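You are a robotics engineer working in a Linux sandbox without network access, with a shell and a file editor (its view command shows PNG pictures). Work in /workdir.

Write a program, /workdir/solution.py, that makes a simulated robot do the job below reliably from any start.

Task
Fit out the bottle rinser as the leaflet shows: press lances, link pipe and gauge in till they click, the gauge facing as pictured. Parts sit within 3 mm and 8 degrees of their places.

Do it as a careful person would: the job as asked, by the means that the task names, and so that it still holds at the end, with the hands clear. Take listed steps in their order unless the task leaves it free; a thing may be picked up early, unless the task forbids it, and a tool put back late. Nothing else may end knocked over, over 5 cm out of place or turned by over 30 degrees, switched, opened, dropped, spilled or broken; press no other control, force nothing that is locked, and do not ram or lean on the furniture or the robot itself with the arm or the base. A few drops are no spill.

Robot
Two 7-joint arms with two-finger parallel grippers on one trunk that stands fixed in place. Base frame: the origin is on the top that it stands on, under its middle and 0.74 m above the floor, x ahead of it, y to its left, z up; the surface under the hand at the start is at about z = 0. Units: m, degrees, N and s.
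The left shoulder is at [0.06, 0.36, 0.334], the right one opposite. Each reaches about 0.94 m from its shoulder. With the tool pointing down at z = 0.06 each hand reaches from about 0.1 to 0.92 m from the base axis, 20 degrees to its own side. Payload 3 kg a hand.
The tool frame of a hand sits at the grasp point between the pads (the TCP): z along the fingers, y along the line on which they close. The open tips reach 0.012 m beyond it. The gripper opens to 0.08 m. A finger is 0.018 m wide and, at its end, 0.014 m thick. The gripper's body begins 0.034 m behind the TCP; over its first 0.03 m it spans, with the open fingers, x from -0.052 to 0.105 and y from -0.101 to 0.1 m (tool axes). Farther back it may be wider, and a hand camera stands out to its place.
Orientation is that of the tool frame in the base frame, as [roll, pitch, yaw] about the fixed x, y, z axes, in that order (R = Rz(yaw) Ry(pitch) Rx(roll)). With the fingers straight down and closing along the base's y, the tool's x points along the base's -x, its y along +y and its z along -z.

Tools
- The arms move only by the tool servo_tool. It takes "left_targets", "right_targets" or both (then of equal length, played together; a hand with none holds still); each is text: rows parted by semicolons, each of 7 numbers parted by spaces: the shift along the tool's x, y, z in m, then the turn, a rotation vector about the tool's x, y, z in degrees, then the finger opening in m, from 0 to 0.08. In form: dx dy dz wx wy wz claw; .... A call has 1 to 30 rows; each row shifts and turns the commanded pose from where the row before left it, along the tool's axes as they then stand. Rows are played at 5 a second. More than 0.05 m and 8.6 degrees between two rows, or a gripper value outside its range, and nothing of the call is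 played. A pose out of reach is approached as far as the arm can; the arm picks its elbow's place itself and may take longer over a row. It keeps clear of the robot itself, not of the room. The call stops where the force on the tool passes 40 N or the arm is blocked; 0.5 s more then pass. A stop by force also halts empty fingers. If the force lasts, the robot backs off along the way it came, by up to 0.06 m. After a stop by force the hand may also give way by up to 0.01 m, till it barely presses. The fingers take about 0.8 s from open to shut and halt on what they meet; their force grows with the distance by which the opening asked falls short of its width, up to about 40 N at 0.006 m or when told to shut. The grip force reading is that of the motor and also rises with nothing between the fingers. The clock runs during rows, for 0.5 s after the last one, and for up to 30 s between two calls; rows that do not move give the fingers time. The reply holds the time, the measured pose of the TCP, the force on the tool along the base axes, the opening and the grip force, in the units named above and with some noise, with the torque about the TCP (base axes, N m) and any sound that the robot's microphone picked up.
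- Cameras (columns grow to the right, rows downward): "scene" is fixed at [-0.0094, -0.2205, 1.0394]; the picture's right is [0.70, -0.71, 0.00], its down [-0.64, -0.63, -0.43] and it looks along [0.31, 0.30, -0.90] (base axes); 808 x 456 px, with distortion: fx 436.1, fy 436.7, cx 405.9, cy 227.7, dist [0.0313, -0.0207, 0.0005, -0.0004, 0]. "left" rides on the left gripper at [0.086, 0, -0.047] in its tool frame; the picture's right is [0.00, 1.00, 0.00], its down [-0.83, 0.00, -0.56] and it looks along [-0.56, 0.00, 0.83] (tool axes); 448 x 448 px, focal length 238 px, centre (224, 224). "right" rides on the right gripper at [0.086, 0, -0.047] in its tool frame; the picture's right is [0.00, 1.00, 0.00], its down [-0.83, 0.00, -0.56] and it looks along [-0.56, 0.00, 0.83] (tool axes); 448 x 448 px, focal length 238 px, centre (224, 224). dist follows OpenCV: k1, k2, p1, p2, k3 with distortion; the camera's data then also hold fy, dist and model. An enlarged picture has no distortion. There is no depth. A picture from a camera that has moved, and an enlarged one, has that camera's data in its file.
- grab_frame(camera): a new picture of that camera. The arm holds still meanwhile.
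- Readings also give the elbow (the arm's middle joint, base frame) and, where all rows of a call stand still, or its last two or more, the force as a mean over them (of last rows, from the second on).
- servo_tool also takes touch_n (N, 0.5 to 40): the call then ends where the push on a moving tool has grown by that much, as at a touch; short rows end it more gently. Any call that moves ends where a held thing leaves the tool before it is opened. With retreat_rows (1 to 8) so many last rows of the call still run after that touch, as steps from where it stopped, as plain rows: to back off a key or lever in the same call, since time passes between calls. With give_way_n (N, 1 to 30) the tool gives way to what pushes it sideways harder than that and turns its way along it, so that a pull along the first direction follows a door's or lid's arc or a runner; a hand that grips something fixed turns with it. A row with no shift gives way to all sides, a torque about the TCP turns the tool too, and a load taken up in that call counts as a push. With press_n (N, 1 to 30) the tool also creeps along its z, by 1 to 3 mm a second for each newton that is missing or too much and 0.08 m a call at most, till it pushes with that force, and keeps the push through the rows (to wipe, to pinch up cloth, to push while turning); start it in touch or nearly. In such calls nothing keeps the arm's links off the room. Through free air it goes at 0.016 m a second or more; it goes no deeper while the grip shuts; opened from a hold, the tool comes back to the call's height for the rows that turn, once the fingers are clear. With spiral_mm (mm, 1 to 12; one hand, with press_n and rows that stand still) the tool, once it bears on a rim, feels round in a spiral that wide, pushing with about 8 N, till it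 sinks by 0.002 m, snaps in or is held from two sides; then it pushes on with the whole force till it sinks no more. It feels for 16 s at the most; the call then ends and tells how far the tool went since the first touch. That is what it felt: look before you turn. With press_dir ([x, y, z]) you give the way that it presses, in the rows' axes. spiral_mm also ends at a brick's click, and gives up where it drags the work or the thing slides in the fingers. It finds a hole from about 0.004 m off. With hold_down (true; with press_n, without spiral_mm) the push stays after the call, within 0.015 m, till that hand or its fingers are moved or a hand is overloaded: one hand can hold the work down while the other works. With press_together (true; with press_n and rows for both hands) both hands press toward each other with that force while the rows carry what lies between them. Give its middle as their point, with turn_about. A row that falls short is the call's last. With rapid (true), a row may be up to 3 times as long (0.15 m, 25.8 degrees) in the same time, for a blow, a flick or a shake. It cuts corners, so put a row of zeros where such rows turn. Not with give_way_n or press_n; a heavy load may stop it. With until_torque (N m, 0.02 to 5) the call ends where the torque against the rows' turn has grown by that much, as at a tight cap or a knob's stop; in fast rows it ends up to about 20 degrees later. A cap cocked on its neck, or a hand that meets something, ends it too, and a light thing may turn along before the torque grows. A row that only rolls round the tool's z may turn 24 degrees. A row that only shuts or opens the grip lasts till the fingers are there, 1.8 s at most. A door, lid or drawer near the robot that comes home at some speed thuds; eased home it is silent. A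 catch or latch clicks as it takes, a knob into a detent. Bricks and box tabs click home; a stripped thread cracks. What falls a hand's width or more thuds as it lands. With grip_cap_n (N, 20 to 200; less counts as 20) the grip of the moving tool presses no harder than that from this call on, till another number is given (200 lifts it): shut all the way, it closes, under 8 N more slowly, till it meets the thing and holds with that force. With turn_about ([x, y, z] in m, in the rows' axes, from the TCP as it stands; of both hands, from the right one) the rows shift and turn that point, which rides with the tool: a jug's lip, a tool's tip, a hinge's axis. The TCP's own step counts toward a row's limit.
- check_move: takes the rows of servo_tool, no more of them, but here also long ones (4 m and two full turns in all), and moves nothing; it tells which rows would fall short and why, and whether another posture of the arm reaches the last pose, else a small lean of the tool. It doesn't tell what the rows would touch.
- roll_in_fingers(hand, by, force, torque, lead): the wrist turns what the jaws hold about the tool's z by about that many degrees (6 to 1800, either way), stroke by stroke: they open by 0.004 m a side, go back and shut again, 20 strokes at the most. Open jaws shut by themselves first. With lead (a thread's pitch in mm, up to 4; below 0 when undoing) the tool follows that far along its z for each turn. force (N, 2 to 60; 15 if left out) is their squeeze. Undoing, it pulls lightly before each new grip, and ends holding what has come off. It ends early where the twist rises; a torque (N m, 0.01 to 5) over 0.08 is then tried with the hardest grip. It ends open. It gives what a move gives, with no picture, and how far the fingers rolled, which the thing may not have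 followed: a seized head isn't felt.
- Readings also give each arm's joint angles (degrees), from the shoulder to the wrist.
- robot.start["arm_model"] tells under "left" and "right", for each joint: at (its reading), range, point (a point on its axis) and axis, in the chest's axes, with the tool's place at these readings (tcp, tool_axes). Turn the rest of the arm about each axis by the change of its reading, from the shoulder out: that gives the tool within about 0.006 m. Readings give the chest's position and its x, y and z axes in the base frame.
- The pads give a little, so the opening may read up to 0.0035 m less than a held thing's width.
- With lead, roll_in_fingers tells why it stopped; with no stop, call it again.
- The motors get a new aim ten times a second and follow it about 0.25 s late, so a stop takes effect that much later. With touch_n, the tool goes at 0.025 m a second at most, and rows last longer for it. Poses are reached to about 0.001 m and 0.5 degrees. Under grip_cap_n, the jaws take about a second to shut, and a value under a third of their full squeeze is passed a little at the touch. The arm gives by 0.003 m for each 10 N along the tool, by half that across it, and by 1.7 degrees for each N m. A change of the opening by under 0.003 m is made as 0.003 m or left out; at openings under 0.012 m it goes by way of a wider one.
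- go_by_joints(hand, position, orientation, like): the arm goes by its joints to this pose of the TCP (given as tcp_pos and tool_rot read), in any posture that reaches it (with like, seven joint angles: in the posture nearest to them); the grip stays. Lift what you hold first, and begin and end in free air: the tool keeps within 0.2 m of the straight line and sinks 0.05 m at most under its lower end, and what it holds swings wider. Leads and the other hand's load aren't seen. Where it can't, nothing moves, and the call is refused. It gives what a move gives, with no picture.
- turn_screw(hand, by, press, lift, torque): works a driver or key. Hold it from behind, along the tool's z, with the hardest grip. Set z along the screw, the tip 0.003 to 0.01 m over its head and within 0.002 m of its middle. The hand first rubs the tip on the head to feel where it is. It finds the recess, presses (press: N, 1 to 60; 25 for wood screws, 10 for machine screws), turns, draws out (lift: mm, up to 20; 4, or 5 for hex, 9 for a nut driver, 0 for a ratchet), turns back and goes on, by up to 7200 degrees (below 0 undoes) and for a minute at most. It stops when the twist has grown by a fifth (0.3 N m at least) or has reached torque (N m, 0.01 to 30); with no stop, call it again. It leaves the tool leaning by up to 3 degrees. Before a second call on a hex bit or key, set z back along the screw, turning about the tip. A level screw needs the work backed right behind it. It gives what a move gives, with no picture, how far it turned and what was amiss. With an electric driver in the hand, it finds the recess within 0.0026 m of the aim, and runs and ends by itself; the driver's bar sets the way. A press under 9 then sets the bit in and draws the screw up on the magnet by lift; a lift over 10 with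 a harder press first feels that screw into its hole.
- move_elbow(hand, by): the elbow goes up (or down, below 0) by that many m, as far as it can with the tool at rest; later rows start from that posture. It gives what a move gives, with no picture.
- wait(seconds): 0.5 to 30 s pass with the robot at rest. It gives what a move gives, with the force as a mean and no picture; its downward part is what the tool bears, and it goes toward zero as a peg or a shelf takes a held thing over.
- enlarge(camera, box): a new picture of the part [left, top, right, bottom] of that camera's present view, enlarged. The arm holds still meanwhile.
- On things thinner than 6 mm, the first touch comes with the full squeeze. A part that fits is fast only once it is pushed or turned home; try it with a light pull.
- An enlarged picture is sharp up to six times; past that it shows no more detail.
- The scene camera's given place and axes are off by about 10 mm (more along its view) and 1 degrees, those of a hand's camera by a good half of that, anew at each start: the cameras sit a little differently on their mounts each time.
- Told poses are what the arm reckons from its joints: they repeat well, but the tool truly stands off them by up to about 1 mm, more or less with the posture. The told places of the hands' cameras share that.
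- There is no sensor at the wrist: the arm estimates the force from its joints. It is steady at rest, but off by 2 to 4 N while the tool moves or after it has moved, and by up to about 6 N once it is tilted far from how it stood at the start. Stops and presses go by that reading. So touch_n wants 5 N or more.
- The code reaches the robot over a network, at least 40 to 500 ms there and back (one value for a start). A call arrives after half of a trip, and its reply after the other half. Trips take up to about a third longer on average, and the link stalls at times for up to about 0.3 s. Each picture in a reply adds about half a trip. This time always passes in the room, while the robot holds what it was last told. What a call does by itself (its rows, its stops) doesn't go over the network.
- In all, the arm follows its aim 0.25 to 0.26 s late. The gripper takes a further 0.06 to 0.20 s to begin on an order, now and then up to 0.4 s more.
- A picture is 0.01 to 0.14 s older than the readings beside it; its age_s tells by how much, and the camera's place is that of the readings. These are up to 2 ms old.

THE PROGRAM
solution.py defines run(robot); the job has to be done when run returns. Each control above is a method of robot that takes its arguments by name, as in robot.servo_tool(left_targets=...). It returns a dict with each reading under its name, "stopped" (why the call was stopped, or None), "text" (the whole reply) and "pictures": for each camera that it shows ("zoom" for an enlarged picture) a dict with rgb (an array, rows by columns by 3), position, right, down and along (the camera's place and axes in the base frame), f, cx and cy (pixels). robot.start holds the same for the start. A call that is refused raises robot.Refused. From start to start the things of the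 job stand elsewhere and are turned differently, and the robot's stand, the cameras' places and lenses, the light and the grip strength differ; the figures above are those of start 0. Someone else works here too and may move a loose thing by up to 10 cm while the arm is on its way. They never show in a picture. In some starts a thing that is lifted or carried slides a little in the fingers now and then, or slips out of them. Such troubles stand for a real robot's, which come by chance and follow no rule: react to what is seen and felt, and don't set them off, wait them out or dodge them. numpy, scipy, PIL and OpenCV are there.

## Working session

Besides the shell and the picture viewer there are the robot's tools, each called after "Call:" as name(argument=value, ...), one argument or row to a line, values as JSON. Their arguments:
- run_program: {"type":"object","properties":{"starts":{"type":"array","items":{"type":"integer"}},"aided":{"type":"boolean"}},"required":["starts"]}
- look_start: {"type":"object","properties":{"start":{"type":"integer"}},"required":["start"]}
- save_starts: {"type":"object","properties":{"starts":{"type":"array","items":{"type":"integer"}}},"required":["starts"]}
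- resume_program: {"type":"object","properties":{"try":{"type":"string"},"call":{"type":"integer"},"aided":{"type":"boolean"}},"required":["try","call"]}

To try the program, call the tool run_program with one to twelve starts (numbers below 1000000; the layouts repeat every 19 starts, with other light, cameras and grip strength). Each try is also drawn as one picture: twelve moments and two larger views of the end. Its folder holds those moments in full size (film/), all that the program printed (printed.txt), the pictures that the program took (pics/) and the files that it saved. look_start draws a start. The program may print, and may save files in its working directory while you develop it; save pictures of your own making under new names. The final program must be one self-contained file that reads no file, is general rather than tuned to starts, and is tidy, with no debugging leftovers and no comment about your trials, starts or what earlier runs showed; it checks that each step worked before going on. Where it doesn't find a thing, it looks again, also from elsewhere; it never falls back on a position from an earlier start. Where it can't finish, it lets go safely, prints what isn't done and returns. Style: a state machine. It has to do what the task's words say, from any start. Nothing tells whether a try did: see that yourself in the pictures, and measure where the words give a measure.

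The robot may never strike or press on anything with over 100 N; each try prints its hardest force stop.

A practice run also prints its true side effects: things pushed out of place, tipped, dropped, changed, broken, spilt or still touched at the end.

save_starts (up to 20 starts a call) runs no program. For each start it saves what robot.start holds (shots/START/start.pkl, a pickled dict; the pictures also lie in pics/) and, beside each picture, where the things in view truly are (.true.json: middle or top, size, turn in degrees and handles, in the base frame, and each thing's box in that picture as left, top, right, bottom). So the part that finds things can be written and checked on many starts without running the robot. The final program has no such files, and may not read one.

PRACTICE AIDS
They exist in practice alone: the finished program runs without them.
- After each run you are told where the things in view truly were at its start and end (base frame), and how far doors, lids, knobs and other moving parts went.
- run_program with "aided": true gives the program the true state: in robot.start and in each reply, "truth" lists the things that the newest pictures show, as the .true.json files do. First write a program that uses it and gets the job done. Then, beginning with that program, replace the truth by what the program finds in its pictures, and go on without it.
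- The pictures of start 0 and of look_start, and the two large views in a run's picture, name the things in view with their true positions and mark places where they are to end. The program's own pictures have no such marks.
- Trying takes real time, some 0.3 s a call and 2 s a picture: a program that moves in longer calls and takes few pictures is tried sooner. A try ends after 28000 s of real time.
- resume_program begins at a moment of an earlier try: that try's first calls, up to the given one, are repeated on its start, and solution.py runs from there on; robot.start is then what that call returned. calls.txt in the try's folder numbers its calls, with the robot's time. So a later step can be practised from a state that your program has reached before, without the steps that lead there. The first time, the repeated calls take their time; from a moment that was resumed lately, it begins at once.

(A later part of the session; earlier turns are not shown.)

```bash
cd /workdir && ls && wc -l src/*.py dev/*.py && cat build.sh && cat src/a_base.py src/b_shapes.py
```

```text
build.sh
dev
mont.py
montage.py
pics
runs
shots
solution.py
src
start0
   108 src/a_base.py
   200 src/b_shapes.py
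   184 src/c_vision.py
   176 src/d_models.py
    72 src/e_kin.py
    55 src/f_cell.py
   235 src/g_arm.py
   156 src/h_find.py
   172 src/i_plan.py
   308 src/j_job.py
    21 dev/cal1.py
    21 dev/cal2.py
    10 dev/cal3.py
    34 dev/cal4.py
    40 dev/cal5.py
    43 dev/collect.py
    66 dev/debug.py
    51 dev/dv.py
    50 dev/e1.py
    13 dev/h1.py
    13 dev/h2.py
    22 dev/handm.py
    17 dev/k1.py
     9 dev/l2.py
     9 dev/lay.py
    12 dev/lf.py
    16 dev/mklay.py
    45 dev/p1.py
     9 dev/p2.py
    11 dev/p3.py
     8 dev/p4.py
    11 dev/p5.py
    15 dev/p6.py
    18 dev/p7.py
    21 dev/panm.py
    17 dev/room.py
    19 dev/sm.py
     8 dev/sv.py
     9 dev/t0.py
     9 dev/t1.py
    12 dev/t2.py
    30 dev/t3.py
     7 dev/t4.py
    17 dev/top.py
    14 dev/vw.py
    61 dev/xlib.py
  2454 total
#!/bin/bash
cd /workdir; if [ "$1" = final ]; then cat src/*.py > solution.py; else cat src/*.py dev/debug.py $1 > solution.py; fi; python -m py_compile solution.py && python -m pyflakes solution.py 2>/dev/null | head; rm -rf __pycache__
"""Fits out the bottle rinser as its leaflet shows.

Three lances are pressed into the back row of sockets, a neck cup is slid onto each, then the
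link pipe and the gauge are pressed into the front row, the dial facing away from the cups.
Things are found by fitting their shapes to the pictures of the hand cameras. A part that lies
the wrong way for its socket is passed from one hand to the other.
"""
import collections
import enum
import functools
import heapq
import itertools
from dataclasses import dataclass, field

import cv2
import numpy as np
from scipy.ndimage import gaussian_filter1d
from scipy.optimize import least_squares
from scipy.spatial.transform import Rotation

MM = 0.001
EX, EY, EZ = np.eye(3)
HANDS = ("left", "right")


class Trouble(Exception):
    """A step didn't go as planned."""


# ---------------------------------------------------------------- poses

def unit(v):
    v = np.asarray(v, float)
    return v / (np.linalg.norm(v, axis=-1, keepdims=True) + 1e-12)


def pose(R=None, p=(0, 0, 0)):
    M = np.eye(4)
    M[:3, :3] = np.eye(3) if R is None else R
    M[:3, 3] = p
    return M


def turn(axis, degrees):
    return cv2.Rodrigues(unit(axis) * np.radians(degrees))[0]


def axes(z, x):
    """The rotation with this z axis whose x axis is nearest to x."""
    z = unit(z)
    x = unit(np.asarray(x, float) - np.dot(x, z) * z)
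    return np.column_stack([x, np.cross(z, x), z])


def inverse(M):
    return np.linalg.inv(M)


def place(M, points):
    return np.asarray(points, float) @ M[:3, :3].T + M[:3, 3]


def local(M, points):
    return (np.asarray(points, float) - M[:3, 3]) @ M[:3, :3]


def shifted(M, by):
    return pose(M[:3, :3], M[:3, 3] + by)


def backed(M, distance):
    """The tool pose drawn back along the fingers."""
    return shifted(M, -distance * M[:3, 2])


def raised(M, height):
    return shifted(M, max(0, height - M[2, 3]) * EZ)


def small(v):
    """The pose for a shift v[:3] and a rotation vector v[3:]."""
    return pose(cv2.Rodrigues(np.array(v[3:], float))[0], v[:3])


def twist(M):
    return np.r_[M[:3, 3], Rotation.from_matrix(M[:3, :3]).as_rotvec()]


def angle(a, b):
    return np.degrees(np.arccos(np.clip(np.sum(unit(a) * unit(b), -1), -1, 1)))


def apart(A, B):
    """Distance (m) and angle (degrees) between two poses."""
    v = twist(inverse(A) @ B)
    return np.linalg.norm(v[:3]), np.degrees(np.linalg.norm(v[3:]))


def sweep(A, B, pace, turn_pace, long_way=False):
    """Poses on the straight way from A to B. The z axis swings while the tool spins about it."""
    lean, hinge = angle(A[:3, 2], B[:3, 2]), np.cross(A[:3, 2], B[:3, 2]) + 1e-9 * A[:3, 0]
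    rest = (turn(hinge, lean) @ A[:3, :3]).T @ B[:3, :3]
    spin = np.degrees(np.arctan2(rest[1, 0], rest[0, 0]))
    spin -= np.copysign(360, spin) * long_way
    shift = B[:3, 3] - A[:3, 3]
    n = int(max(np.linalg.norm(shift) / pace, np.hypot(lean, spin) / turn_pace)) + 1
    return [pose(turn(hinge, lean * s) @ A[:3, :3] @ turn(EZ, spin * s), A[:3, 3] + s * shift)
            for s in np.arange(1, n + 1) / n]

# ---------------------------------------------------------------- solids (sizes given in mm)

class Turned:
    """A solid of revolution. The profile lists (radius, height, colour of the next face)
    outward along the bottom, up the side and inward along the top."""
    CELL = 0.25 * MM

    def __init__(self, profile, at=(0, 0, 0), axis=EZ):
        self.rz = np.array([p[:2] for p in profile], float) * MM
        self.colours = [p[2] for p in profile]
        self.frame = pose(axes(axis, EX), np.array(at) * MM)
        self.edges = np.roll(self.rz, -1, 0) - self.rz
        self.normals = unit(self.edges[:, ::-1] * [1, -1])
        self.low = self.rz[:, 1].min() - 4 * MM
        size = ((self.rz.max(0) + 4 * MM - [0, self.low]) / self.CELL).astype(int)
        mask = np.zeros(size[::-1], np.uint8)
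        corners = np.round((self.rz - [0, self.low]) / self.CELL * 16).astype(np.int32)
        cv2.fillPoly(mask, [corners], 1, shift=4)
        inner, outer = (cv2.distanceTransform(m, cv2.DIST_L2, 5) for m in (mask, 1 - mask))
        self.field = (outer - np.maximum(inner - 1, 0)) * self.CELL

    def distance(self, points):
        q = local(self.frame, points)
        r, z = np.hypot(q[..., 0], q[..., 1]) / self.CELL, (q[..., 2] - self.low) / self.CELL
        i, j = np.clip(z, 0, self.field.shape[0] - 1), np.minimum(r, self.field.shape[1] - 1)
        return self.field[(i + .5).astype(int), (j + .5).astype(int)] + np.hypot(z - i, r - j) * self.CELL

    def faces(self):
        return [k for k in range(len(self.rz)) if self.rz[k, 0] + self.edges[k, 0] / 2 > 0]

    def surface(self, step):
        """Points, normals and colours all over the solid."""
        out = []
        for k in self.faces():
            n = max(1, round(np.linalg.norm(self.edges[k]) / step))
            for r, z in self.rz[k] + np.outer((np.arange(n) + .5) / n, self.edges[k]):
                ring = circle(max(6, round(2 * np.pi * r / step)))
                out.append((place(self.frame, ring * r + z * EZ),
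                            (ring * self.normals[k, 0] + self.normals[k, 1] * EZ) @ self.frame[:3, :3].T,
                            [self.colours[k]] * len(ring)))
        return out

    def outline(self, eye, step):
        """Points of the edges seen from eye: place, tangent, outward normal, colour inside."""
        eye = local(self.frame, eye)
        out = []
        for k, (r, z) in enumerate(self.rz):
            if r == 0 or not (self.colours[k] and self.colours[k - 1]):
                continue
            ring = circle(max(10, round(2 * np.pi * r / step)))
            points = ring * r + z * EZ
            before, after = (ring * n[0] + n[1] * EZ for n in self.normals[[k - 1, k]])
            sees_before, sees_after = (np.sum(n * (eye - points), 1) > 0 for n in (before, after))
            bend = self.edges[k - 1, 0] * self.edges[k, 1] - self.edges[k - 1, 1] * self.edges[k, 0]
            rim = (sees_before != sees_after) & (bend > 0)
            marked = self.colours[k] != self.colours[k - 1]
            crease = sees_before & sees_after & (marked or self.normals[k - 1] @ self.normals[k] < 0.2)
            colour = np.where(crease, "", np.where(sees_before, self.colours[k - 1], self.colours[k]))
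            keep = rim | crease
            out.append((points[keep], np.cross(EZ, ring[keep]), (before + after)[keep], colour[keep]))
        for k in self.faces():
            (nr, nz), (r, z) = self.normals[k], self.rz[k]
            n = round(np.linalg.norm(self.edges[k]) / step)
            if nr < 0.1 or n == 0 or not self.colours[k]:
                continue
            cosine = (nr * r + nz * (z - eye[2])) / (nr * np.hypot(*eye[:2]) + 1e-12)
            for side in (-1, 1) if abs(cosine) < 0.98 else ():
                a = np.arctan2(eye[1], eye[0]) + side * np.arccos(cosine)
                plane = np.array([[np.cos(a), np.sin(a), 0], EZ])
                points = (self.rz[k] + np.outer((np.arange(n) + .5) / n, self.edges[k])) @ plane
                out.append((points, np.tile(unit(self.edges[k]) @ plane, (n, 1)),
                            np.tile(self.normals[k] @ plane, (n, 1)), [self.colours[k]] * n))
        R = self.frame[:3, :3]
        return [(place(self.frame, p), t @ R.T, n @ R.T, c) for p, t, n, c in out]


class Tube:
    """A bent pipe along a path."""

    def __init__(self, path, radius, colour):
        self.path, self.radius, self.colour = np.array(path, float) * MM, radius * MM, colour

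    def distance(self, points):
        best = np.inf
        for a, b in zip(self.path, self.path[1:]):
            share = np.clip((points - a) @ (b - a) / (np.sum((b - a) ** 2) + 1e-12), 0, 1)
            best = np.minimum(best, np.linalg.norm(points - a - share[..., None] * (b - a), axis=-1))
        return best - self.radius

    def spine(self, step):
        run = np.r_[0, np.cumsum(np.linalg.norm(np.diff(self.path, axis=0), axis=1))]
        n = round(run[-1] / step)
        at = (np.arange(n) + .5) / n * run[-1]
        back, middle, ahead = (np.column_stack([np.interp(at + d, run, c) for c in self.path.T])
                               for d in (-MM, 0, MM))
        return middle, unit(ahead - back)

    def surface(self, step):
        middle, along = self.spine(step)
        first = unit(np.cross(along, EY))
        normals = [c * first + s * np.cross(along, first)
                   for c, s, _ in circle(max(6, round(2 * np.pi * self.radius / step)))]
        return [(middle + self.radius * n, n, [self.colour] * len(n)) for n in normals]

    def outline(self, eye, step):
        middle, along = self.spine(step)
        toward = (eye - middle) - np.sum((eye - middle) * along, 1)[:, None] * along
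        cosine = np.minimum(self.radius / np.linalg.norm(toward, axis=1), 1)[:, None]
        sideways = np.sqrt(1 - cosine ** 2) * np.cross(along, unit(toward))
        normals = [cosine * unit(toward) + side * sideways for side in (-1, 1)]
        return [(middle + self.radius * n, along, n, [self.colour] * len(n)) for n in normals]


class Block:
    """A box. The upper edges of one that has a colour are used for fitting."""

    def __init__(self, x, y, z, colour=""):
        spans = np.array([x, y, z], float) * MM
        self.middle, self.half, self.colour = spans.mean(1), np.ptp(spans, axis=1) / 2, colour

    def distance(self, points):
        q = np.abs(points - self.middle) - self.half
        return np.linalg.norm(np.maximum(q, 0), axis=-1) + np.minimum(q.max(-1), 0)

    def surface(self, step):
        grid = np.array(list(itertools.product(
            *(np.linspace(-1, 1, int(np.ceil(2 * h / step)) + 1) for h in self.half))))
        grid = grid[np.abs(grid).max(1) == 1]
        flat = np.sum(np.abs(grid) == 1, 1) == 1
        return [(self.middle + grid * self.half, unit(np.trunc(grid)), np.where(flat, self.colour, ""))]

    def outline(self, eye, step):
        out = []
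        for way, side in itertools.product((0, 1), (-1, 1)) if self.colour else ():
            along, outward = np.eye(3)[way], side * np.eye(3)[1 - way]
            run = np.arange(2 * MM - self.half[way], self.half[way] - 2 * MM, step)
            points = self.middle + (outward + EZ) * self.half + np.outer(run, along)
            out.append((points, *(np.tile(v, (len(run), 1)) for v in (along, outward + EZ)), [""] * len(run)))
        return out


def circle(n):
    a = np.arange(n) * 2 * np.pi / n
    return np.column_stack([np.cos(a), np.sin(a), np.zeros(n)])


def joined(pieces):
    return [np.concatenate(column) for column in zip(*pieces)]


class Shape:
    """A union of solids."""

    def __init__(self, *solids, step=3 * MM):
        self.solids = solids
        points, normals, colours = joined([p for s in solids for p in s.surface(step)])
        outer = self.distance(points) > -0.5 * MM
        self.points, self.normals, self.colours = points[outer], normals[outer], colours[outer]
        self.palette = np.unique(self.colours)
        self.middle = (self.points.min(0) + self.points.max(0)) / 2
        self.radius = np.linalg.norm(self.points - self.middle, axis=1).max() + step / 2

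    def distance(self, points):
        return np.min([s.distance(points) for s in self.solids], axis=0)

    def hides(self, points, eye, grown=-0.3 * MM):
        """Which of the points lie behind this shape as seen from eye."""
        way = unit(eye - points)
        nearest = np.sum((self.middle - points) * way, 1)
        at = np.maximum(nearest - self.radius, MM)
        end = np.minimum(nearest + self.radius, np.linalg.norm(eye - points, axis=1))
        passes = np.linalg.norm(points + nearest[:, None] * way - self.middle, axis=1) < self.radius
        hidden, open_rays = np.zeros(len(points), bool), np.flatnonzero(passes & (at < end))
        while len(open_rays):
            gap = self.distance(points[open_rays] + at[open_rays, None] * way[open_rays]) - grown
            hidden[open_rays[gap < 0]] = True
            at[open_rays] += np.maximum(gap, 1.5 * MM)
            open_rays = open_rays[(gap >= 0) & (at[open_rays] < end[open_rays])]
        return hidden

    def outline(self, eye, step):
        columns = joined([p for s in self.solids for p in s.outline(eye, step)])
        seen = ~self.hides(columns[0], eye) & (self.distance(columns[0]) > -0.3 * MM)
        return [c[seen] for c in columns]



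def gaps(shape, poses, obstacles, enough):
    """For each pose of the shape, the least distance to the obstacles, up to enough."""
    poses = np.array(poses)
    least = np.full(len(poses), float(enough))
    for other, M in obstacles:
        probe, solid, relative = shape, other, inverse(M) @ poses
        if other.radius < shape.radius:
            probe, solid, relative = other, shape, inverse(relative)
        bound = solid.distance(relative[:, :3] @ np.r_[probe.middle, 1]) - probe.radius
        for k in np.flatnonzero((bound < least) & (least > 0)):
            least[k] = min(least[k], solid.distance(place(relative[k], probe.points)).min())
    return least
```

```bash
cd /workdir && cat src/c_vision.py src/d_models.py
```

```text
# ---------------------------------------------------------------- pictures

class View:
    """A picture of a hand camera. Its place follows the camera's present calibration."""
    BINS = 8

    def __init__(self, picture, tool, mount, blockers=()):
        self.f, self.centre = picture["f"], np.array([picture["cx"], picture["cy"]]) - 0.5
        self.tool, self.mount, self.blockers = tool, mount, list(blockers)
        self.image = cv2.GaussianBlur(picture["rgb"].astype(np.float32), (0, 0), 0.7)
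        self.tints = tints(self.image)
        self.responses = {}

    @property
    def camera(self):
        return self.tool @ self.mount

    def project(self, points):
        q = local(self.camera, points)
        depth = np.maximum(q[..., 2], MM)
        return q[..., :2] / depth[..., None] * self.f + self.centre, depth

    def within(self, pixels, margin=2):
        return np.all((pixels > margin) & (pixels < np.array(self.image.shape[1::-1]) - 1 - margin), -1)

    def shows(self, points, others=()):
        """Which points are in the picture and not behind a hand or one of the other things."""
        seen = self.within(self.project(points)[0])
        for shape, M, grown in self.blockers + [(s, M, -0.3 * MM) for s, M in others]:
            seen[seen] = ~shape.hides(local(M, points[seen]), local(M, self.camera[:3, 3]), grown)
        return seen

    def edges_of(self, shape, M, step, others=()):
        """The shape's visible edges: points (its frame), pixels, outward normals, colours."""
        points, tangents, normals, colours = shape.outline(local(M, self.camera[:3, 3]), step)
        pixels = self.project(place(M, points))[0]
        along, out = (self.project(place(M, points + 0.1 * MM * d))[0] - pixels for d in (tangents, normals))
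        across = unit(along[:, ::-1] * [1, -1])
        across *= np.where(np.sum(across * out, 1) < 0, -1, 1)[:, None]
        seen = self.shows(place(M, points), others)
        return points[seen], pixels[seen], across[seen], colours[seen]

    def faces_of(self, shape, M):
        """For each colour, pixels of the shape's faces that are turned to the camera."""
        facing = np.sum(shape.normals * unit(local(M, self.camera[:3, 3]) - shape.points), 1) > 0.5
        points = {colour: shape.points[facing & (shape.colours == colour)] for colour in shape.palette}
        return {colour: self.project(place(M, p[::len(p) // 40 + 1]))[0] for colour, p in points.items() if len(p)}

    def response(self, spread):
        """For each direction, how clearly an edge of that direction passes within spread pixels."""
        if spread not in self.responses:
            gx, gy = (cv2.Sobel(np.log(self.image + 25), cv2.CV_32F, *d) / 8 for d in ((1, 0), (0, 1)))
            xx, xy, yy = (np.sum(a * b, 2) for a, b in ((gx, gx), (gx, gy), (gy, gy)))
            strength, way = np.sqrt(xx + yy), 0.5 * np.arctan2(2 * xy, xx - yy)
            clear = strength ** 2 / (strength ** 2 + max(0.03, 3 * np.median(strength)) ** 2)
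            clear *= strength / (cv2.dilate(strength, np.ones((3, 3))) + 1e-6)
            disc = cv2.getStructuringElement(cv2.MORPH_ELLIPSE, (2 * spread + 1,) * 2)
            self.responses[spread] = np.array(
                [cv2.dilate(clear * np.cos(way - np.pi * k / self.BINS) ** 12, disc) for k in range(self.BINS)],
                np.float16)
        return self.responses[spread]

    def nearest_edges(self, pixels, across, colours, reach):
        """Offsets (pixels) along the normals to the likeliest edges, and how clear those are."""
        pace = max(0.5, reach / 16)
        offsets = np.arange(-np.ceil(reach / pace) - 5, np.ceil(reach / pace) + 6) * pace
        line = pixels[:, None] + offsets[:, None] * across[:, None]
        along = (across[:, ::-1] * [1, -1])[:, None] * 1.5

        def sample(image):
            return sum(cv2.remap(image, (line + k * along).astype(np.float32), None, cv2.INTER_LINEAR,
                                 borderMode=cv2.BORDER_REPLICATE) for k in (-1, 0, 1)) / 3

        profile = sample(self.image)
        slope = np.linalg.norm(gaussian_filter1d(profile, max(1, 0.7 / pace), axis=1, order=1), axis=2) / pace
        clear = slope / (slope + 0.03 * (profile.mean(2) + 25))
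        merit = clear * np.exp(-0.5 * (offsets / reach) ** 2)
        for colour in VIVID:
            rows = colours == colour
            if rows.any():
                tint, k = sample(self.tints[colour])[rows], max(1, round(2 / pace))
                merit[rows] *= 0.4 + 0.6 * np.clip(np.roll(tint, k, 1) - np.roll(tint, -k, 1), -0.5, 1)
        peaks = (slope >= np.roll(slope, 1, 1)) & (slope > np.roll(slope, -1, 1)) & (np.abs(offsets) <= reach)
        best, rows = np.argmax(merit * peaks, 1).clip(1, len(offsets) - 2), np.arange(len(pixels))
        a, b, c = (slope[rows, best + k] for k in (-1, 0, 1))
        found = offsets[best] + pace * np.clip(0.5 * (a - c) / (a - 2 * b + c - 1e-9), -0.5, 0.5)
        return found, peaks[rows, best] * np.clip((clear[rows, best] - 0.25) / 0.45, 0, 1)


VIVID = ("red", "blue", "brass")


def tints(image):
    """For each colour of the parts, how well each pixel fits it, from 0 to 1."""
    r, g, b = cv2.split(image + 6)
    top, low = np.maximum(np.maximum(r, g), b), np.minimum(np.minimum(r, g), b)

    def ramp(v, zero, one):
        return np.clip((v - zero) / (one - zero), 0, 1).astype(np.float32)

    teal = ramp(1 - r / np.minimum(g, b), 0.12, 0.25) * ramp(b / g, 1.45, 1.25) * ramp(b / g, 0.6, 0.75)
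    plain = ramp(1 - low / top, 0.55, 0.35) * (1 - teal)
    return {"red": ramp(1 - np.maximum(g, b) / r, 0.35, 0.55) * ramp((g - b) / r, 0.25, 0.15),
            "blue": ramp(b / g, 1.25, 1.5) * ramp(1 - r / b, 0.35, 0.5),
            "brass": ramp(1 - b / np.minimum(r, g), 0.3, 0.5) * ramp(g / r, 0.4, 0.55),
            "teal": teal, "white": plain, "black": plain, "dial": plain}


def agreement(view, shape, M, shifts, spread, others=()):
    """How well the edges and colours of the view fit the shape at M moved by each of the shifts."""
    anchor = place(M, shape.middle)
    centre, depth = view.project(anchor)
    moves = view.project(anchor + shifts)[0] - centre

    def mean_of(images, layers, pixels):
        at = np.round(pixels + moves[:, None]).astype(int)
        inside = view.within(at, 0)
        at *= inside[..., None]
        return np.mean(images[layers, at[..., 1], at[..., 0]] * inside, 1, dtype=np.float32)

    _, pixels, across, _ = view.edges_of(shape, M, min(shape.radius / 12, 6 * MM), others)
    if len(pixels) < 15:
        return np.zeros(len(shifts))
    bins = np.round(np.arctan2(across[:, 1], across[:, 0]) / np.pi * view.BINS).astype(int) % view.BINS
    edges = mean_of(view.response(int(np.clip(round(spread * view.f / depth), 1, 8))), bins, pixels)
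    colours = [mean_of(view.tints[colour][None], 0, pixels)
               for colour, pixels in view.faces_of(shape, M).items() if colour in view.tints]
    return edges * (0.4 + 0.6 * np.mean(colours, 0)) if colours else edges


def fit(shape, M, views, reaches, others=(), prior=None):
    """Moves the shape till its edges lie on those of the views, looking for them within the reaches (mm).

    Each view may slide a little, as the place of its camera isn't exact. prior is (expected pose,
    frame, tolerances of the six freedoms in that frame). Gives the pose and a score from 0 to 1."""
    slides, met = np.zeros((len(views), 2)), 0.0
    for reach in np.array(reaches) * MM:
        matches, play = [], []
        for k, view in enumerate(views):
            scale = view.f / view.project(place(M, shape.middle))[1]
            play += [0.2 * MM * scale + 0.0015 * view.f] * 2
            points, pixels, across, colours = view.edges_of(shape, M, max(MM, 3 / scale, reach / 2), others)
            if len(points) > 5:
                pixels, span = pixels + slides[k], max(2.0, reach * scale)
                found, clear = view.nearest_edges(pixels, across, colours, span)
                matches.append((k, points, pixels + found[:, None] * across, across, clear, span,
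                                max(1.0, 0.3 * MM * scale)))
        if not matches:
            return M, 0.0
        for squeeze in (1.0, 0.7, 0.5, 0.4):
            frame, hits = prior[1] if prior else pose(p=place(M, shape.middle)), []
            stiffness = np.diag(1 / np.r_[tolerances([10] * 3, [17] * 3), play] ** 2)
            pull = np.r_[np.zeros(6), -slides.ravel() / np.square(play)]
            for k, points, targets, across, clear, span, noise in matches:
                view, world = views[k], place(M, points)
                pixels, depth = view.project(world)
                miss = np.sum((targets - pixels - slides[k]) * across, 1)
                push = np.column_stack([across * view.f, -np.sum(across * (pixels - view.centre), 1)])
                push = push / depth[:, None] @ view.camera[:3, :3].T @ frame[:3, :3]
                J = np.hstack([push, np.cross(local(frame, world), push), np.kron(np.eye(len(views))[k], across)])
                weight = clear * np.clip(1 - (miss / max(1.3 * span * squeeze, 1.5)) ** 2, 0, 1) ** 2
                weight /= max(noise, span / 3) ** 2 * 4
                stiffness += J.T @ (J * weight[:, None])
                pull += J.T @ (miss * weight)
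                hits.append((np.abs(miss) < 1.5 * noise) * np.minimum(2 * clear, 1))
            if prior:
                stiffness[:6, :6] += np.diag(1 / np.square(prior[2]))
                pull[:6] += twist(inverse(frame) @ prior[0] @ inverse(M) @ frame) / np.square(prior[2])
            move = np.linalg.solve(stiffness, pull)
            M = frame @ small(move[:6]) @ inverse(frame) @ M
            slides += move[6:].reshape(-1, 2)
            met = np.concatenate(hits).mean()
    near = grid(*[(-1, 0, 1)] * 3)
    return M, np.sqrt(met * np.mean([agreement(view, shape, M, near, 0.5 * MM, others).max() for view in views]))


def tolerances(millimetres, degrees):
    return np.r_[np.array(millimetres) * MM, np.radians(degrees)]


def grid(x, y, z=(0,)):
    """All shifts with these parts, given in mm."""
    return np.array(list(itertools.product(x, y, z))) * MM


# ---------------------------------------------------------------- the hand

NOMINAL_MOUNT = pose(axes((-0.5622, 0, 0.827), EY), (0.086, 0, -0.047))
FULL_OPENING = 0.08


@functools.cache
def hand_in_mm(opening, camera):
    half = opening / 2
    solids = [Block((-20, 20), (-101, 101), (-115, -34)), Block((-53, -20), (-18, 18), (-82, -45))]
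    if camera:
        solids += [Block((68, 108), (-17, 17), (-84, -38)), Block((20, 75), (-9, 9), (-102, -62)),
                   Block((-60, 45), (-60, 60), (-160, -100))]
    for side in (-1, 1):
        for width, inner, outer, length in ((9, 0, 14.5, (-6, 12)), (10, 1, 22, (-20, -6)), (11, 7, 27, (-35, -20))):
            solids.append(Block((-width, width), sorted((side * (half + inner), side * (half + outer))), length))
    return Shape(*solids, step=8 * MM)


def hand_shape(opening, camera=True):
    """The gripper in its tool frame."""
    return hand_in_mm(round(opening / MM), camera)


# ---------------------------------------------------------------- the parts

@dataclass(eq=False)
class Grasp:
    """A way to hold a part. A final grasp leaves the part free to go into its place."""
    tool: np.ndarray
    width: float
    opening: float
    cost: float
    final: bool


def grasps(point, R, width, opening, cost=0, final=False, tilts=(0,), rolls=(0,), depths=(3,), sides=(0,)):
    """Grasps of a point (mm), with the tool rolled about its x and tilted about its y from R."""
    return [Grasp(backed(pose(R @ turn(EX, roll) @ turn(EY, tilt) @ turn(EZ, side), np.array(point) * MM), depth * MM),
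                  width * MM, opening * MM, cost + abs(tilt) / 40 + (depth - depths[0]) / 5, final)
            for tilt, roll, depth, side in itertools.product(tilts, rolls, depths, sides)]


@dataclass(eq=False)
class Kind:
    """A sort of thing. Its origin is on its seat, and its z is up when it is fitted."""
    name: str
    shape: Shape
    colour: str
    mark: tuple
    rests: list
    patch: float = 0.0
    spins: int = 1
    grasps: list = ()
    lies: list = ()
    travel: float = 0.0
    clicks: int = 1
    grip: float = 200

    def alike(self, M):
        """The poses that can't be told from M; the first of a round thing has its y uppermost."""
        if self.spins > 2 and abs(M[2, 2]) < 0.99:
            M = pose(axes(M[:3, 2], np.cross(EZ, M[:3, 2])), M[:3, 3])
        return [M @ pose(turn(EZ, 360 * k / self.spins)) for k in range(self.spins)]

    def levelled(self, M):
        """The pose set truly upright if it is nearly so."""
        if angle(M[:3, 2], EZ) > 3:
            return M
        R = axes(EZ, M[:3, 0])
        return pose(R, place(M, self.shape.middle) - R @ self.shape.middle)


def headings(*rotations, pace=15):
    return [turn(EZ, yaw) @ R for R in rotations for yaw in range(0, 360, pace)]


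def spigot(colour, radius, length, collar, height):
    return [(0, -length, colour), (radius - 1, -length, colour), (radius, 1 - length, colour),
            (radius, 0, colour), (collar, 0, colour), (collar, height, colour), (0, height, "")]


UPRIGHT, FROM_TOP, FROM_SIDE = np.eye(3), axes(-EZ, EX), axes(-EY, -EZ)
BOTH_SIDES, ROLLS, TILTS, DEPTHS = (0, 180), (0, -10, 10, -20, 20), (0, -20, 20, -40, 40), (3, 5.5, 8)

LANCE = Kind(
    "lance", colour="blue", mark=(0, 0, 8), patch=70e-6, spins=24, travel=17 * MM,
    shape=Shape(Turned([(0, -17, "steel"), (4, -17, "steel"), (5, -16, "steel"), (5, 0, "blue"), (9, 0, "blue"),
                        (9, 14.6, "blue"), (7.6, 16, "blue"), (4, 16, "steel"), (4, 70, "brass"),
                        (4, 76.5, "brass"), (1.5, 81, "brass"), (0, 81, "")])),
    lies=[turn(EX, 93)], rests=[UPRIGHT] + headings(turn(EX, 93), turn(EX, 65), turn(EX, 115), pace=10),
    grasps=grasps((0, 0, 50), FROM_TOP, 8, 30, final=True, tilts=TILTS)
    + grasps((0, 0, 8), FROM_SIDE, 18, 32, 1, tilts=TILTS, depths=(3, 6), sides=BOTH_SIDES)
    + grasps((0, 0, 27), FROM_SIDE, 8, 20, 2, tilts=TILTS, depths=(3, 7), sides=BOTH_SIDES))

CUP = Kind(
    "neck cup", colour="white", mark=(0, 0, 20), spins=24, travel=65 * MM, clicks=0, grip=20,
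    shape=Shape(Turned([(r, z, "white") for r, z in ((4.5, 0), (10, 0), (10, 10), (17, 12), (25, 28), (25, 40),
                                                     (22, 40), (22, 29), (14, 15), (4.5, 15))])),
    lies=[UPRIGHT, turn(EX, 64), turn(EX, 180)],
    rests=[UPRIGHT, turn(EX, 180)] + headings(turn(EX, 64), turn(EX, 90), turn(EX, 25), pace=20),
    grasps=grasps((0, 0, 34), FROM_TOP, 50, 66, final=True, tilts=(0, -15, 15, -30, 30, -45, 45), depths=(4,))
    + grasps((0, 0, 34), FROM_TOP, 50, 66, tilts=(-65, 65, -90, 90))
    + grasps((0, 0, 5), UPRIGHT, 20, 36, 1, tilts=(0, -30, 30), depths=(7,)))

BEND = [(21.6 + 8.4 * np.cos(a), 0, 19.6 + 8.4 * np.sin(a)) for a in np.linspace(0, np.pi / 2, 6)]
LINK = Kind(
    "link pipe", colour="red", mark=(0, 0, 13), patch=350e-6, spins=2, travel=18 * MM,
    shape=Shape(Tube([(30, 0, 7)] + BEND + [(-x, y, z) for x, y, z in BEND[::-1]] + [(-30, 0, 7)], 7, "red"),
                *(Turned(spigot("red", 5, 18, 8.5, 11), at=(x, 0, 0)) for x in (-30, 30))),
    lies=[turn(EX, 94)], rests=headings(UPRIGHT, turn(EX, 92), turn(EX, 62), turn(EX, 122)),
    grasps=grasps((0, 0, 28), FROM_TOP, 14, 24, final=True, rolls=(0, -15, 15, -25, 25, -35, 35))
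    + grasps((0, 0, -11), FROM_SIDE, 70, 80, 0.5, tilts=TILTS, depths=DEPTHS, sides=BOTH_SIDES)
    + grasps((0, 0, 10), FROM_SIDE, 77, 80, 6, tilts=TILTS, depths=DEPTHS, sides=BOTH_SIDES)
    + [g for x, z in itertools.product((-30, 30), (-3, 2, 8))
       for g in grasps((x, 0, z), FROM_SIDE, 17, 25, 1, tilts=TILTS, rolls=ROLLS, depths=DEPTHS, sides=BOTH_SIDES)]
    + [g for x in (-10, 0, 10) for g in grasps((x, 0, 28), FROM_SIDE @ turn(EZ, 90), 14, 21, 2,
                                               rolls=ROLLS, depths=DEPTHS, sides=BOTH_SIDES)])

GAUGE = Kind(
    "gauge", colour="brass", mark=(0, 0, -2), patch=60e-6, travel=17 * MM,
    shape=Shape(Turned(spigot("brass", 4.9, 17, 7.15, 14)[:-2] + [(7.15, 14, ""), (0, 14, "")]),
                Turned([(0, -10.7, "black"), (22.3, -10.7, "black"), (24, -9, "black"), (24, 10.5, "dial"),
                        (0, 10.5, "")], at=(0, 0, 35), axis=EY)),
    lies=[turn(EX, -90), turn(EX, 90)],
    rests=headings(UPRIGHT, turn(EX, -90), turn(EX, -65), turn(EX, -115), turn(EY, 110)),
    grasps=grasps((0, 0, 50), FROM_TOP, 22, 31, final=True, tilts=(0, -15, 15), sides=BOTH_SIDES)
    + [g for R in (FROM_SIDE, turn(EZ, 180) @ FROM_SIDE)
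       for g in grasps((0, 0, 1.5), R, 14.3, 23, 1, tilts=TILTS, rolls=ROLLS, depths=(3, 5), sides=BOTH_SIDES)
       + [g for around in (0, -25, 25, -50, 50) for g in grasps(
           (0, 0, 35), R @ turn(EZ, around), 48, 57, 2, tilts=TILTS, depths=(6, 10), sides=BOTH_SIDES)]])

KINDS = LANCE, CUP, LINK, GAUGE


# ---------------------------------------------------------------- the rinser and its surroundings

BACK_ROW, FRONT_ROW = [(31, y) for y in (-78, 0, 78)], [(-31, y) for y in (-30, 30, 78)]
SOCKET = [(5.25, -18, "dark"), (10.2, -18, "steel"), (10.2, 0, "steel"), (6.7, 0, "steel"), (5.25, -1.8, "dark")]
SOCKETS = Shape(*(Turned(SOCKET, at=(x, y, 0)) for x, y in BACK_ROW + FRONT_ROW))
SOCKET_HEIGHT, BOARD_HEIGHT = 54 * MM, 10 * MM

PAN = Kind(
    "rinser pan", colour="brass", mark=(-31, 57, -18), patch=400e-6, rests=headings(UPRIGHT, pace=5),
    shape=Shape(*SOCKETS.solids, Block((16, 46), (-97, 97), (-43, -18), "steel"),
                Block((-46, 16), (-45, -15), (-43, -18), "steel"), Block((-46, -16), (14, 96), (-43, -18), "brass"),
                Block((-36, -26), (96, 136), (-31, -21)), Block((-62.5, 72.5), (-125, 125), (-44, -42)),
                *(Block((x - 1, x + 1), (-125, 125), (-44, -32.5), "steel") for x in (-61.5, 71.5)),
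                *(Block((-62.5, 72.5), (y - 1, y + 1), (-44, -32.5), "steel") for y in (-124, 124)), step=5 * MM))

STEPS = ([(LANCE, pose(p=(x * MM, y * MM, 0))) for x, y in BACK_ROW]
         + [(CUP, pose(p=(x * MM, y * MM, 16 * MM))) for x, y in BACK_ROW]
         + [(LINK, pose(turn(EZ, 90), (-31 * MM, 0, 0))), (GAUGE, pose(turn(EZ, 90), (-31 * MM, 78 * MM, 0)))])

BOARD = Shape(Block((-140, 140), (-280, 280), (-10, 0), "teal"), step=20 * MM)
BOARD_UNDER_PAN = pose(p=(-25 * MM, 0, BOARD_HEIGHT - SOCKET_HEIGHT))
HOLDER, PEG = (Shape(Turned([(0, 0, ""), (r, 0, ""), (r, 16, ""), (0, 16, "")])) for r in (10, 4))
BOARD_FITTINGS = ([(HOLDER, xy) for xy in ((75, 175), (5, 230), (-65, 175), (-100, -25), (-100, -85), (-100, 70))]
                  + [(PEG, xy) for xy in ((85, -170), (7, -230), (-71, -170))])


def slab(x, y, z):
    return Shape(Block(x, y, z), step=0.1)


TABLE = slab((-1000, 1500), (-1500, 1500), (-200, 0))
UNSURVEYED = slab((-160, 160), (-400, 400), (0, 120))
LEAFLET = slab((0, 300), (-320, 320), (0, 340)), pose(turn(EY, 35), (0.148, 0, -BOARD_HEIGHT))
BACK_WALL, SHELF = slab((355, 800), (-1500, 1500), (0, 1500)), slab((255, 800), (-1500, -270), (310, 500))
SIDE_WALL = slab((-800, 800), (585, 900), (0, 1500))
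SIDE_WALL_AT_NEAREST = pose(p=(0.3, -0.1, 0))
TRUNK = Shape(Block((-50, 92), (-48, 48), (0, 125)), Tube([(0, 0, 0), (0, 0, 1100)], 35, ""), step=20 * MM)
COLUMN = Shape(Turned([(r, z, "") for r, z in ((0, 0), (95, 0), (95, 20), (75, 30), (66, 140), (70, 210), (100, 270),
                                               (100, 390), (0, 420))]), step=30 * MM)
```

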